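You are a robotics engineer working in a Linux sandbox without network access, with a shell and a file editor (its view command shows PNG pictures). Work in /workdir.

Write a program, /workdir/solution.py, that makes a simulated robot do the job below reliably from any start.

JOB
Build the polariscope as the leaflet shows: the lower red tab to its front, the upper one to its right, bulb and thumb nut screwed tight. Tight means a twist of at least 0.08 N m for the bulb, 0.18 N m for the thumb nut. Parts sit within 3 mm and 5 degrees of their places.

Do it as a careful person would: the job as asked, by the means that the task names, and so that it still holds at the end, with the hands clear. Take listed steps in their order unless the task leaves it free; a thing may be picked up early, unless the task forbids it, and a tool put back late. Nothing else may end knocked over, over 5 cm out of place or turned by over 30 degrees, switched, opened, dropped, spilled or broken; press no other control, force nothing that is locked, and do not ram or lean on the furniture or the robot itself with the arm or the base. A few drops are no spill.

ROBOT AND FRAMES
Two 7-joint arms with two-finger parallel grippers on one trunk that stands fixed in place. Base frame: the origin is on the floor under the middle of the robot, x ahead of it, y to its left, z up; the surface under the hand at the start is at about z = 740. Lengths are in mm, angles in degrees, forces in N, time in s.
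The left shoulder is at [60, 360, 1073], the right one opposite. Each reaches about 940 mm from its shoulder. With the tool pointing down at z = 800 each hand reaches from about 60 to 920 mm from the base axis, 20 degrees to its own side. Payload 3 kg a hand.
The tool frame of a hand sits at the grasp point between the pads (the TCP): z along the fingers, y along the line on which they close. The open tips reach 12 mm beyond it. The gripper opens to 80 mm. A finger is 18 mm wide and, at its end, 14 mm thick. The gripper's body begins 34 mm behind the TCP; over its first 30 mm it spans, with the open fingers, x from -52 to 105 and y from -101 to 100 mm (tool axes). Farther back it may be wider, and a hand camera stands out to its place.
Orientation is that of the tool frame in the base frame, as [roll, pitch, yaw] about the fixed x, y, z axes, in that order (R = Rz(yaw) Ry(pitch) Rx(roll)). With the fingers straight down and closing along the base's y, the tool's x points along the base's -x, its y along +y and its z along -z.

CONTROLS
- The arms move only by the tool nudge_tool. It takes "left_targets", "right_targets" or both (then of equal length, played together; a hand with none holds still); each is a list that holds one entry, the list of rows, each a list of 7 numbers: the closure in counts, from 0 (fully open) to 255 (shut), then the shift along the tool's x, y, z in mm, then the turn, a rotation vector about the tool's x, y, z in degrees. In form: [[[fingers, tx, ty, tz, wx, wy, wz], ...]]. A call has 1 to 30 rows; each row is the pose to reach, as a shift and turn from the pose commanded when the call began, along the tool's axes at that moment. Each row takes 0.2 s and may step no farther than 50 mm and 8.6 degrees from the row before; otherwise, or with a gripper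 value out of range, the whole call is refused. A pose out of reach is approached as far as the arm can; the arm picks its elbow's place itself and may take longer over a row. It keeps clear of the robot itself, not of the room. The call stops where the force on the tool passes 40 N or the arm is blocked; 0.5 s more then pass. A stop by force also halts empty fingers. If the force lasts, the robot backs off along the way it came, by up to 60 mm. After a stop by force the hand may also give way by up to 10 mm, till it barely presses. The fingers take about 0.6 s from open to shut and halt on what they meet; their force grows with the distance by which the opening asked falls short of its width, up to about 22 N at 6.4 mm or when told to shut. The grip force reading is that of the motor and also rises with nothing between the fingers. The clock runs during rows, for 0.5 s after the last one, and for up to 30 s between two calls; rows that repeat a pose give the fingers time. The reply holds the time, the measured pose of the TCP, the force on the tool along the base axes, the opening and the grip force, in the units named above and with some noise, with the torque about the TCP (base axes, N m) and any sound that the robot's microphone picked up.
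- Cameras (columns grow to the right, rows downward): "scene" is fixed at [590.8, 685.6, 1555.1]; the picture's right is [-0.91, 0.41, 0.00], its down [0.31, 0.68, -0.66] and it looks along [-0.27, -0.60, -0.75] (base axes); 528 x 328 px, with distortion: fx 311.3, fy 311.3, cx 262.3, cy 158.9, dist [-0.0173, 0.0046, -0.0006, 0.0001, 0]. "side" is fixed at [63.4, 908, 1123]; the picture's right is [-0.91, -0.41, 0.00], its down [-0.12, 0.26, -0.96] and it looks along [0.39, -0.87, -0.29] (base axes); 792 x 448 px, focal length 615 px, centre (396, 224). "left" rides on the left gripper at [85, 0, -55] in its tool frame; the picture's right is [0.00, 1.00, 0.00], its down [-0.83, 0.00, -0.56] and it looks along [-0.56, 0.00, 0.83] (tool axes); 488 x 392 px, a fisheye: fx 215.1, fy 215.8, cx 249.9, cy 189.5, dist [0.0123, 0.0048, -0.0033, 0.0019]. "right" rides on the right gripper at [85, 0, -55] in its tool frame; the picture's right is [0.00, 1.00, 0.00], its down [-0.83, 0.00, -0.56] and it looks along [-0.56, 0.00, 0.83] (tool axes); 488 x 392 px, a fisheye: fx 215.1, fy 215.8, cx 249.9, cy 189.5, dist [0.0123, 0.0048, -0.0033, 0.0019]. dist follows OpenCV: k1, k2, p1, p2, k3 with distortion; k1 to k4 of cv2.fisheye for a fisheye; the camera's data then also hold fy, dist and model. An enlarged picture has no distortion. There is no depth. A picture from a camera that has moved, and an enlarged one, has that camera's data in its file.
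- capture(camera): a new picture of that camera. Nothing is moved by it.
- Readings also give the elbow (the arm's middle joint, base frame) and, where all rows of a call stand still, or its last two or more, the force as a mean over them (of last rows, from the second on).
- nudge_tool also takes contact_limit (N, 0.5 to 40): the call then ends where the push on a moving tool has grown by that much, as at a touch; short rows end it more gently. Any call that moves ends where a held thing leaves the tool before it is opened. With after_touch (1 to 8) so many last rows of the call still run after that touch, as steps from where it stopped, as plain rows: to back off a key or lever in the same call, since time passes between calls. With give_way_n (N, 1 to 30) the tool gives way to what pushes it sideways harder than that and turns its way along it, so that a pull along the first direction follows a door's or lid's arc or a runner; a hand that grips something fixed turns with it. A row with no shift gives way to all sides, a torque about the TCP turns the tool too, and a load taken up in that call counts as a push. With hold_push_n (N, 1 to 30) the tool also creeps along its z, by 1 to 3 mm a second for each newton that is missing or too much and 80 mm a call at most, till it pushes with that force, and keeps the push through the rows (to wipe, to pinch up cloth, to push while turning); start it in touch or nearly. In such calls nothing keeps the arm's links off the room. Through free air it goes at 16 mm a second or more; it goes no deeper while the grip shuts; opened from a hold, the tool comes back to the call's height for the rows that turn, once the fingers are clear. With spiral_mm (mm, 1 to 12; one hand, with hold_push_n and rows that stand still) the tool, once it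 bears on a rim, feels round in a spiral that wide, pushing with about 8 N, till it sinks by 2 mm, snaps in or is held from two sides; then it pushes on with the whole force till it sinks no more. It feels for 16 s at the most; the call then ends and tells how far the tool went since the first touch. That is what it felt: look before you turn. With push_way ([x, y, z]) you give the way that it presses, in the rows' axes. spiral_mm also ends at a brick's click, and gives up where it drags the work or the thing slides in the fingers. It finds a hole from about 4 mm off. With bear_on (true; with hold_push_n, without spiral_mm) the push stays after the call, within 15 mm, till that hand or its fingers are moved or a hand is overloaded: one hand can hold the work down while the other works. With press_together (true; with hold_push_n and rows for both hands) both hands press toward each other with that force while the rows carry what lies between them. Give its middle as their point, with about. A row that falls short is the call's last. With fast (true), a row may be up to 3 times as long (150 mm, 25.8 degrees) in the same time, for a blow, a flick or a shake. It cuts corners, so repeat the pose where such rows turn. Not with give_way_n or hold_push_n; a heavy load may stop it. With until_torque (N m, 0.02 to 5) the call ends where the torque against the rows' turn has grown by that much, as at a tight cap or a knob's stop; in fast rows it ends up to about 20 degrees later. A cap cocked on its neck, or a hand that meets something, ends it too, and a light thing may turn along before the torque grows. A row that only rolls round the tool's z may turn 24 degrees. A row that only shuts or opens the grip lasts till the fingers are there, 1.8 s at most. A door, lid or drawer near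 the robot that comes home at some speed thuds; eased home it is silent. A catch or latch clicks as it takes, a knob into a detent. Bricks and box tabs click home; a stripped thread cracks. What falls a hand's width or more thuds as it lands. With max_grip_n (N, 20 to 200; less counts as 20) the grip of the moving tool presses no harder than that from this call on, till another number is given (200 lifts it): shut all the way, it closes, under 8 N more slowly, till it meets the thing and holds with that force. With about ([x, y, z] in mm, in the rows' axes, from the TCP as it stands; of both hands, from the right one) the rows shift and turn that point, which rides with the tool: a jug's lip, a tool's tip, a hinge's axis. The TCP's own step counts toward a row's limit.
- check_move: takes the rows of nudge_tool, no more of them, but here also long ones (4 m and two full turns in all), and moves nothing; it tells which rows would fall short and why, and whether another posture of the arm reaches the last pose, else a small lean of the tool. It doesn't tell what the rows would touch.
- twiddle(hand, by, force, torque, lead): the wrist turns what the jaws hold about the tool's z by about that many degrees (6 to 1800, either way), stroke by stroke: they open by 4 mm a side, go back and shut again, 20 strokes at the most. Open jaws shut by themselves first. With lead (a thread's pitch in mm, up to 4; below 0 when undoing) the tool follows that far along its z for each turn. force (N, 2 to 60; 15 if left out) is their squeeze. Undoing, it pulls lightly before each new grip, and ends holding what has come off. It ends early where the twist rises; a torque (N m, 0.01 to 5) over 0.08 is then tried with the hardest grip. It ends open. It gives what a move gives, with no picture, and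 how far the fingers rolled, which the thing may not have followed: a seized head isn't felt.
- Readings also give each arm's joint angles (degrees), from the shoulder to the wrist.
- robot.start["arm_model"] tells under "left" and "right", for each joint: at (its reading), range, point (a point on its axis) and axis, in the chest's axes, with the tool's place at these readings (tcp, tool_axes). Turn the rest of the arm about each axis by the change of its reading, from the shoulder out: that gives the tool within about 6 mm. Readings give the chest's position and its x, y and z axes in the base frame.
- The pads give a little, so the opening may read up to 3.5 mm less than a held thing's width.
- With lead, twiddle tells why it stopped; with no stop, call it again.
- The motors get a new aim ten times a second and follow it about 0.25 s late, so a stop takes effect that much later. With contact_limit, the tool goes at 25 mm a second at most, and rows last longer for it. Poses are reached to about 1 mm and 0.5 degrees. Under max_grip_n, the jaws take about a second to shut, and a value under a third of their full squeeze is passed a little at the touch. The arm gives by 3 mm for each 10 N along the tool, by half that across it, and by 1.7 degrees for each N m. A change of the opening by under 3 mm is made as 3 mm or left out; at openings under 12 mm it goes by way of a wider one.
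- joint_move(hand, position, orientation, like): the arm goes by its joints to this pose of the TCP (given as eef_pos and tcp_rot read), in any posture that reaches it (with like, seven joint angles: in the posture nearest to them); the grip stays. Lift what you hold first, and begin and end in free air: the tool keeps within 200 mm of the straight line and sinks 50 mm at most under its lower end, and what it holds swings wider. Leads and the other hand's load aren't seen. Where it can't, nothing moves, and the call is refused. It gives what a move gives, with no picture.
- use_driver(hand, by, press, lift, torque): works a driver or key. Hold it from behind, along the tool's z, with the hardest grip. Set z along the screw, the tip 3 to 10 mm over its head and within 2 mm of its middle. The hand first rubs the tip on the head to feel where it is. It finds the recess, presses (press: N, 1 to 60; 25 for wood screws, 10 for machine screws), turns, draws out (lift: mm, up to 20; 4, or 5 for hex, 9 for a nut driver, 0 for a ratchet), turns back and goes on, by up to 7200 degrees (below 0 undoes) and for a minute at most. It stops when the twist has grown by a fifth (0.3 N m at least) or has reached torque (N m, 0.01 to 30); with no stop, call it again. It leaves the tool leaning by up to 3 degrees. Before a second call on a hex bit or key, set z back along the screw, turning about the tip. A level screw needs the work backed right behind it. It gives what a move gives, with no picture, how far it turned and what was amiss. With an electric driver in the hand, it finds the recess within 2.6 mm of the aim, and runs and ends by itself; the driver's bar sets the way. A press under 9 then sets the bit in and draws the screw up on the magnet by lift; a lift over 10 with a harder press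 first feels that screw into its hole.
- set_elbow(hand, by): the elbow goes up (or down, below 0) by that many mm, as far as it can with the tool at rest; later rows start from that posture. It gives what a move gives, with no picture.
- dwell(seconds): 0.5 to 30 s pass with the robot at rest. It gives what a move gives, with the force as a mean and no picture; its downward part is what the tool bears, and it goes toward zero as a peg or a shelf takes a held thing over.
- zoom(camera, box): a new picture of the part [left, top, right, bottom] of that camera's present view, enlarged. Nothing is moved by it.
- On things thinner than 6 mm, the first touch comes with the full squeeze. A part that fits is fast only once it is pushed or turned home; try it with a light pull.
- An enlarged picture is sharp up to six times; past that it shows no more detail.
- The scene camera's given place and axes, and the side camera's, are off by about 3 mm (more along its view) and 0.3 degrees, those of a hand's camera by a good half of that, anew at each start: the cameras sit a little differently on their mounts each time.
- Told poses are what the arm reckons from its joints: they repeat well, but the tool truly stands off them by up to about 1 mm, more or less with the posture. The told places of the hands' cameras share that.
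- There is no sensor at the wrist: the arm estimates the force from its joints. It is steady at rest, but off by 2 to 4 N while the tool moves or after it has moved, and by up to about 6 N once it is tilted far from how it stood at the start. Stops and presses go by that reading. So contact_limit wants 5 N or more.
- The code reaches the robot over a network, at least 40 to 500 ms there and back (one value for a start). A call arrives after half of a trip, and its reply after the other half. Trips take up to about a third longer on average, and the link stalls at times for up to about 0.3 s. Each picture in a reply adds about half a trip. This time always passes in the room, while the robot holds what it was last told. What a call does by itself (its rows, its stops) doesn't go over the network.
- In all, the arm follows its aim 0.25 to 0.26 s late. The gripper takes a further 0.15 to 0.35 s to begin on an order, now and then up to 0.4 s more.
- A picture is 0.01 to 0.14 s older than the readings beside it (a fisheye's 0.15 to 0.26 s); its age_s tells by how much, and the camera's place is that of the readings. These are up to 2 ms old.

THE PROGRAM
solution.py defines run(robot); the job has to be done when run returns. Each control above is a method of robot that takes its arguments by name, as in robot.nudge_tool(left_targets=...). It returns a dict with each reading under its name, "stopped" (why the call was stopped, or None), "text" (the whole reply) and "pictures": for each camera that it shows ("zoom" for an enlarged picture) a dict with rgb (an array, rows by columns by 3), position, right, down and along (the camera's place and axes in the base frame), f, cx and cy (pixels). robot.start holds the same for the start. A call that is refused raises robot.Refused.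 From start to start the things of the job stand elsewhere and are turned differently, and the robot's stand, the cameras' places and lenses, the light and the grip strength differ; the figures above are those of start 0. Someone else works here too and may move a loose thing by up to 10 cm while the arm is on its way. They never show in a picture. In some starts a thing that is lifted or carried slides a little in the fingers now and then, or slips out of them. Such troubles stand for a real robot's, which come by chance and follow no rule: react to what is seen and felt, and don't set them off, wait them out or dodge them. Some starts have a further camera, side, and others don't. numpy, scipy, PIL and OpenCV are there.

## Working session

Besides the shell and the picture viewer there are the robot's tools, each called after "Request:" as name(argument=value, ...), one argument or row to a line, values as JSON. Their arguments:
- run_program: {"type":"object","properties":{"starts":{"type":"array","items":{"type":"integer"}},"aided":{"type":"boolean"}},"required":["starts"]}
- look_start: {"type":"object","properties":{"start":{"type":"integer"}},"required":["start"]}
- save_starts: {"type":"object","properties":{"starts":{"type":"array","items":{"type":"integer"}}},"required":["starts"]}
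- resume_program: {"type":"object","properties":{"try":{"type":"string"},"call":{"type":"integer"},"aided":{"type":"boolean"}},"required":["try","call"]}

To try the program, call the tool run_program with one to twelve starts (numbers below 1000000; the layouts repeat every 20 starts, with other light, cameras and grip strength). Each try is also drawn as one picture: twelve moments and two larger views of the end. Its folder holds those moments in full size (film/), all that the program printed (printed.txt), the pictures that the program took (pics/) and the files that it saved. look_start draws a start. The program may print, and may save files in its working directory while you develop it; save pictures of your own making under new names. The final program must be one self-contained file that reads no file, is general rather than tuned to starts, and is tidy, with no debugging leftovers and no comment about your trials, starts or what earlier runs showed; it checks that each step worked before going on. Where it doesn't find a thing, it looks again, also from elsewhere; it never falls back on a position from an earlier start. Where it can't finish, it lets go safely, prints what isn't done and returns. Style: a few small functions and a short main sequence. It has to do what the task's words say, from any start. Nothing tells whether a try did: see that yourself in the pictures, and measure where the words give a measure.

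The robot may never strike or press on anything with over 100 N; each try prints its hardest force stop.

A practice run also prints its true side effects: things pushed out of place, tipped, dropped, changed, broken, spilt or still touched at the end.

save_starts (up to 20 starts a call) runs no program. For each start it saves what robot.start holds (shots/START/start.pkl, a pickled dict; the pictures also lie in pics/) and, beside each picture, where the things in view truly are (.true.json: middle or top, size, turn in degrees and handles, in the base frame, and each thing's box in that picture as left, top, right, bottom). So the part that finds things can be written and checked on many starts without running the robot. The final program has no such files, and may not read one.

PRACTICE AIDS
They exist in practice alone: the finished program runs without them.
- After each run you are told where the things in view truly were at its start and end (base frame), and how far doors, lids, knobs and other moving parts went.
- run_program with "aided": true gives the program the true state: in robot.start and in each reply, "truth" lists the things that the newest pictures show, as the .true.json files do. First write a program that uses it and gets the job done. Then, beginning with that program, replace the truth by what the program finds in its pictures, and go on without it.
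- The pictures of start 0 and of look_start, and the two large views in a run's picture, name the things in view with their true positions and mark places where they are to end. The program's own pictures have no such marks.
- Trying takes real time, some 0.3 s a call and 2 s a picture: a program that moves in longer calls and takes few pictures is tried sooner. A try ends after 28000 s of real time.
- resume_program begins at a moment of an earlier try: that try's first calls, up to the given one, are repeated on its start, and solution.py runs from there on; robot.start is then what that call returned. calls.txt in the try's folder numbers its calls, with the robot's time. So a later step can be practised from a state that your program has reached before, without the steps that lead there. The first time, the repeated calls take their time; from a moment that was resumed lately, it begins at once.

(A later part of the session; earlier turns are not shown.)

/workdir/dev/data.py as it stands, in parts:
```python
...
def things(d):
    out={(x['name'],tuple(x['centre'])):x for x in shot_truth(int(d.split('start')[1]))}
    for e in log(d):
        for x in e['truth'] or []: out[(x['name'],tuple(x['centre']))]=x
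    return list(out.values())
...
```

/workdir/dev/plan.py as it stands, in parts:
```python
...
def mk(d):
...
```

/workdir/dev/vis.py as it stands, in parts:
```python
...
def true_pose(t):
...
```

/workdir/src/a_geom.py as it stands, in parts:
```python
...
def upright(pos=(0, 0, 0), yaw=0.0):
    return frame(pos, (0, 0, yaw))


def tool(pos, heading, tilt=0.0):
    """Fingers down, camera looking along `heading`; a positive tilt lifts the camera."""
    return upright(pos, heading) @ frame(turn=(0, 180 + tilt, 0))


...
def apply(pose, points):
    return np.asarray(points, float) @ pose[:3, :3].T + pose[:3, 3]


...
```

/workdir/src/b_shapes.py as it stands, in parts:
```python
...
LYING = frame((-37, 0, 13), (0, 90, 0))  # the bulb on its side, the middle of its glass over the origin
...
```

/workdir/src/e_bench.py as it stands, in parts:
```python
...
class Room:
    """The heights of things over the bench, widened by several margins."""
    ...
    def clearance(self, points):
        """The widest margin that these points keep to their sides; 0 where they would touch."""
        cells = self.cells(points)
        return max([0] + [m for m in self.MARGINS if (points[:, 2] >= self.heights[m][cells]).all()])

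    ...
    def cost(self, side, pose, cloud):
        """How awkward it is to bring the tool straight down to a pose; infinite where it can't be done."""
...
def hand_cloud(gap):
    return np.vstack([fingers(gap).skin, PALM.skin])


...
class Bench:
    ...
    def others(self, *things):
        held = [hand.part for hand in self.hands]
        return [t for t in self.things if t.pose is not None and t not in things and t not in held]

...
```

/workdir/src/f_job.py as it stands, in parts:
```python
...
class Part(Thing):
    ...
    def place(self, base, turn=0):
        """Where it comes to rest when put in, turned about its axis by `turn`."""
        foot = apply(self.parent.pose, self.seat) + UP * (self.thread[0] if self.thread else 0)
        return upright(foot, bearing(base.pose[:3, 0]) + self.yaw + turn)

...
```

View /workdir/pics/map.png

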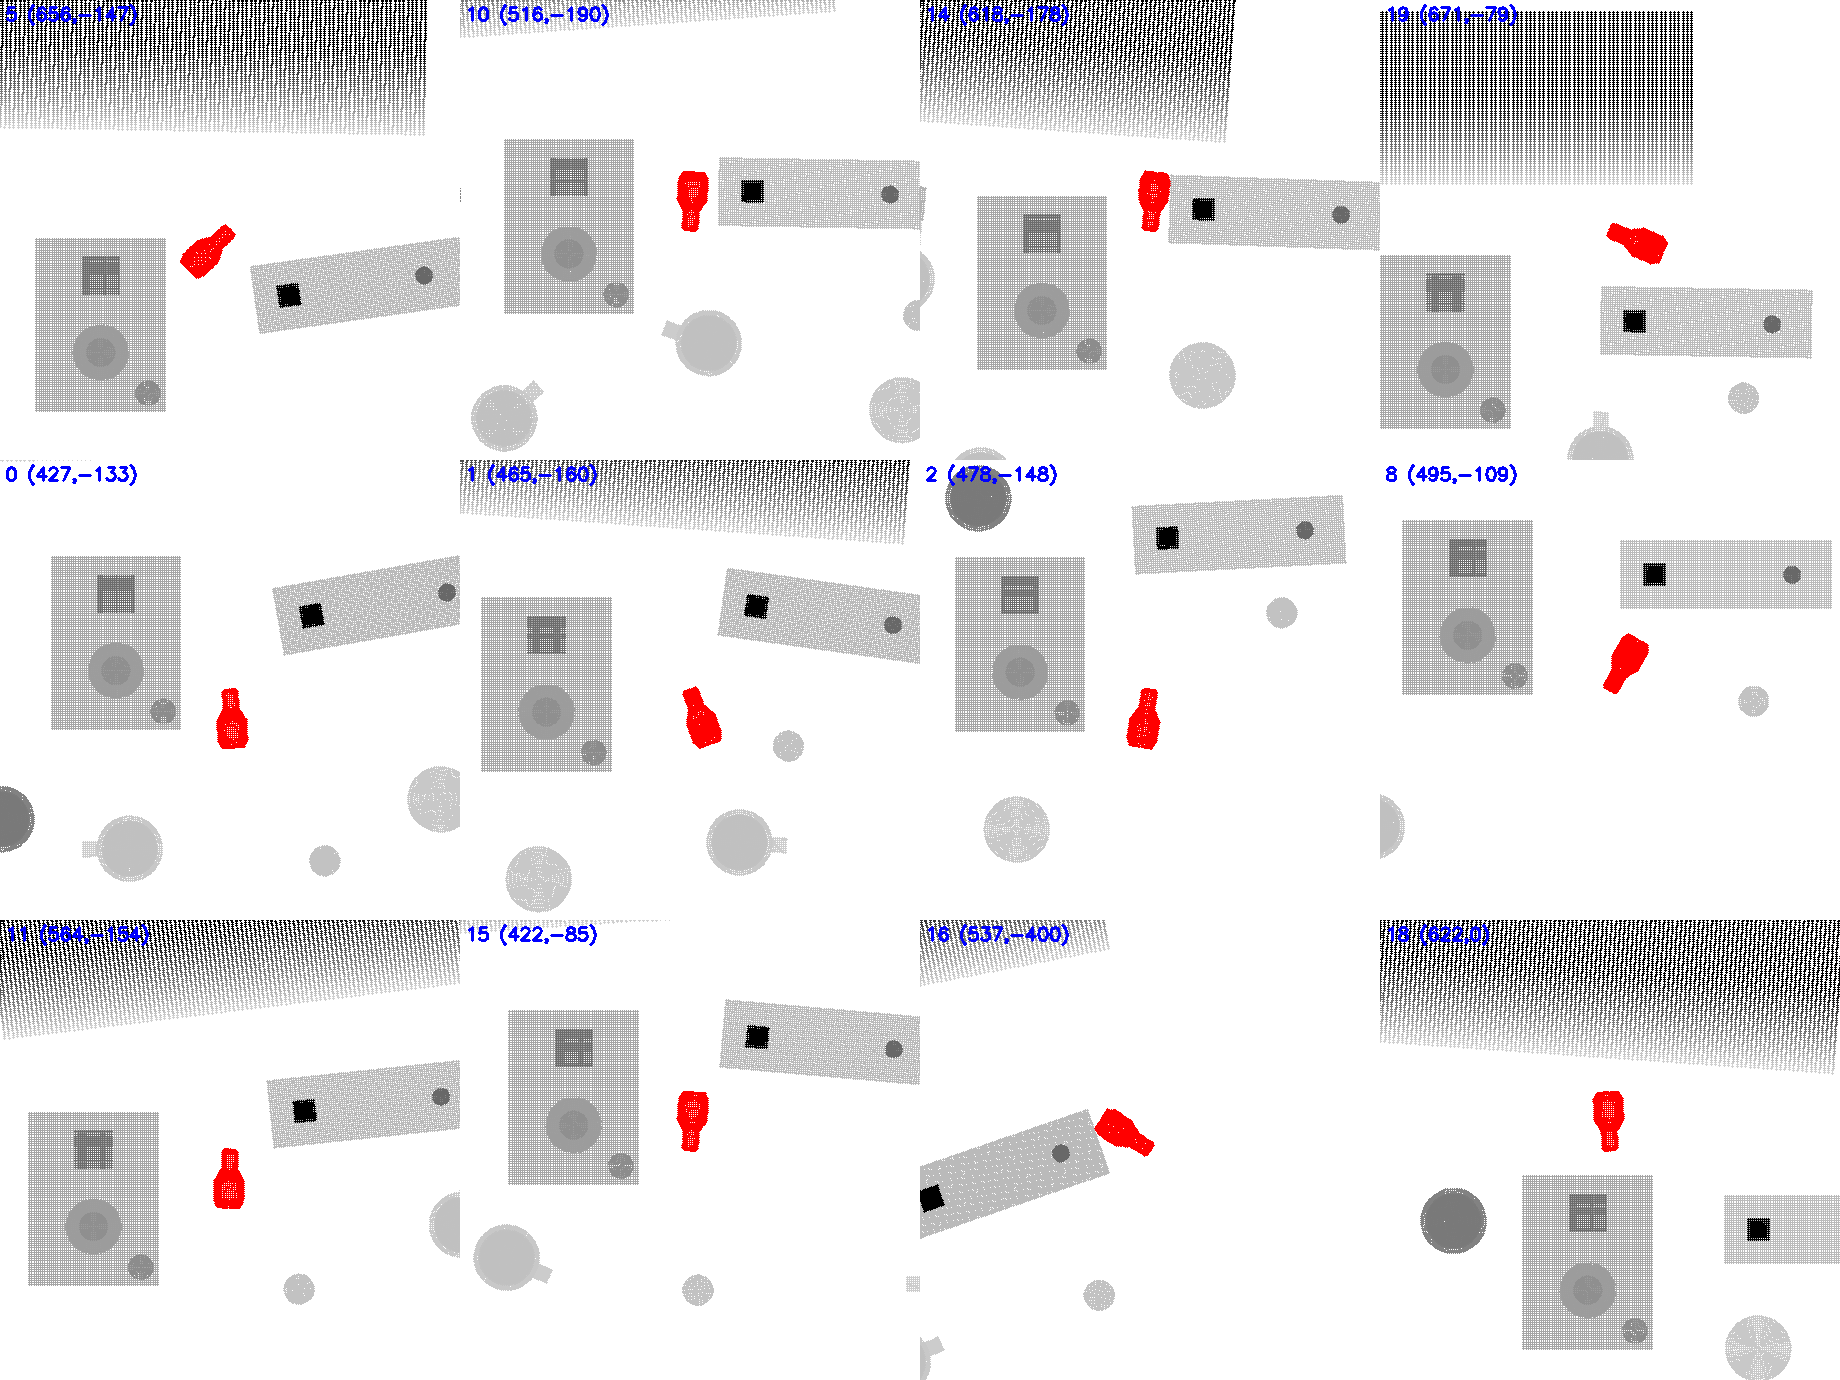

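```bash
cd /workdir; cat > dev/plan9.py <<'EOF'
from plan import *
import collections
other=collections.defaultdict(list)
for d in RUNS:
    for t in things(d):
        if true_pose(t)[0] is None: other[t['name']].append(t['centre'][:2])
for k,v in other.items():
    v=np.array(v); print(k,len(v),v.min(0),v.max(0), 'min|y| for x<650:',np.abs(v[v[:,0]<650][:,1]).min() if (v[:,0]<650).any() else None)
c=hand_cloud(41)
for i in (0,1,2,5,8,10,11,14,15,16,18,19):
    b,parts=mk(RUNS[i]); p=parts[0]; room=Room(b.others(p)); out=[]
    for T in (35,40,45):
        g=np.linalg.inv(LYING)@tool((2,0,17),0,T)
        seat=min((room.cost(k,p.place(b.base,t)@g,c),k[0],t,room.clearance(apply(p.place(b.base,t)@g,c))) for t in range(0,360,15) for k in ('left','right'))
        out.append('T%d seat %.1f %s'%(T,seat[0],seat[1:]))
    for k in ('left','right'):
        pick=min((room.cost(k,upright((x,y,740),h)@LYING@g,c),x,y,h) for x in range(300,560,60) for y in range(-400,401,80) for h in range(0,360,45))
        out.append('%s pick %.1f %s'%(k[0],pick[0],pick[1:]))
    print(i,' | '.join(out),flush=True)
EOF
python3 dev/plan9.py
```

```text
sample bag 29 [792. 265.] [900. 540.] min|y| for x<650: None
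wipe box 11 [ 810. -550.] [ 910. -450.] min|y| for x<650: None
0 T35 seat 5.9 ('r', 240, 4) | T40 seat 3.0 ('r', 240, 14) | T45 seat 2.5 ('r', 240, 22) | l pick 0.7 (300, 320, 0) | r pick 0.8 (360, -400, 315)
1 T35 seat inf ('l', 0, 22) | T40 seat inf ('l', 0, 22) | T45 seat 2.2 ('l', 120, 22) | l pick 0.7 (300, 240, 315) | r pick 0.7 (300, -400, 0)
2 T35 seat 6.6 ('r', 240, 4) | T40 seat 3.7 ('r', 240, 14) | T45 seat 3.6 ('r', 240, 14) | l pick 0.7 (300, -160, 270) | r pick 0.7 (300, -400, 0)
5 T35 seat 7.0 ('l', 240, 4) | T40 seat 3.8 ('l', 240, 14) | T45 seat 3.0 ('l', 240, 22) | l pick 0.7 (300, 0, 315) | r pick 0.7 (300, -400, 0)
8 T35 seat 6.7 ('l', 240, 4) | T40 seat 3.6 ('l', 240, 14) | T45 seat 2.8 ('l', 240, 22) | l pick 0.7 (300, -160, 270) | r pick 0.7 (300, -240, 45)
10 T35 seat inf ('l', 0, 22) | T40 seat inf ('l', 0, 22) | T45 seat 5.1 ('r', 225, 4) | l pick 0.7 (300, -160, 270) | r pick 0.7 (300, -160, 45)
11 T35 seat 6.6 ('r', 240, 4) | T40 seat 3.7 ('r', 240, 14) | T45 seat 3.2 ('l', 120, 14) | l pick 0.7 (300, 0, 315) | r pick 0.7 (300, -400, 0)
14 T35 seat inf ('l', 0, 22) | T40 seat 4.0 ('l', 240, 14) | T45 seat 3.1 ('l', 240, 22) | l pick 0.7 (300, -160, 270) | r pick 0.7 (300, -400, 0)
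15 T35 seat inf ('l', 0, 14) | T40 seat inf ('l', 0, 22) | T45 seat 4.3 ('r', 225, 4) | l pick 0.7 (300, -160, 270) | r pick 0.7 (360, -400, 0)
16 T35 seat 6.6 ('r', 240, 4) | T40 seat 3.7 ('r', 240, 14) | T45 seat 3.6 ('r', 240, 14) | l pick 0.7 (300, 240, 315) | r pick 0.7 (300, -400, 0)
18 T35 seat inf ('l', 0, 22) | T40 seat inf ('l', 0, 22) | T45 seat inf ('l', 0, 22) | l pick 0.7 (300, -160, 270) | r pick 0.7 (300, -400, 0)
19 T35 seat inf ('l', 0, 14) | T40 seat inf ('l', 0, 22) | T45 seat 9.4 ('r', 135, 2) | l pick 0.7 (300, -160, 270) | r pick 0.7 (300, -400, 0)
```

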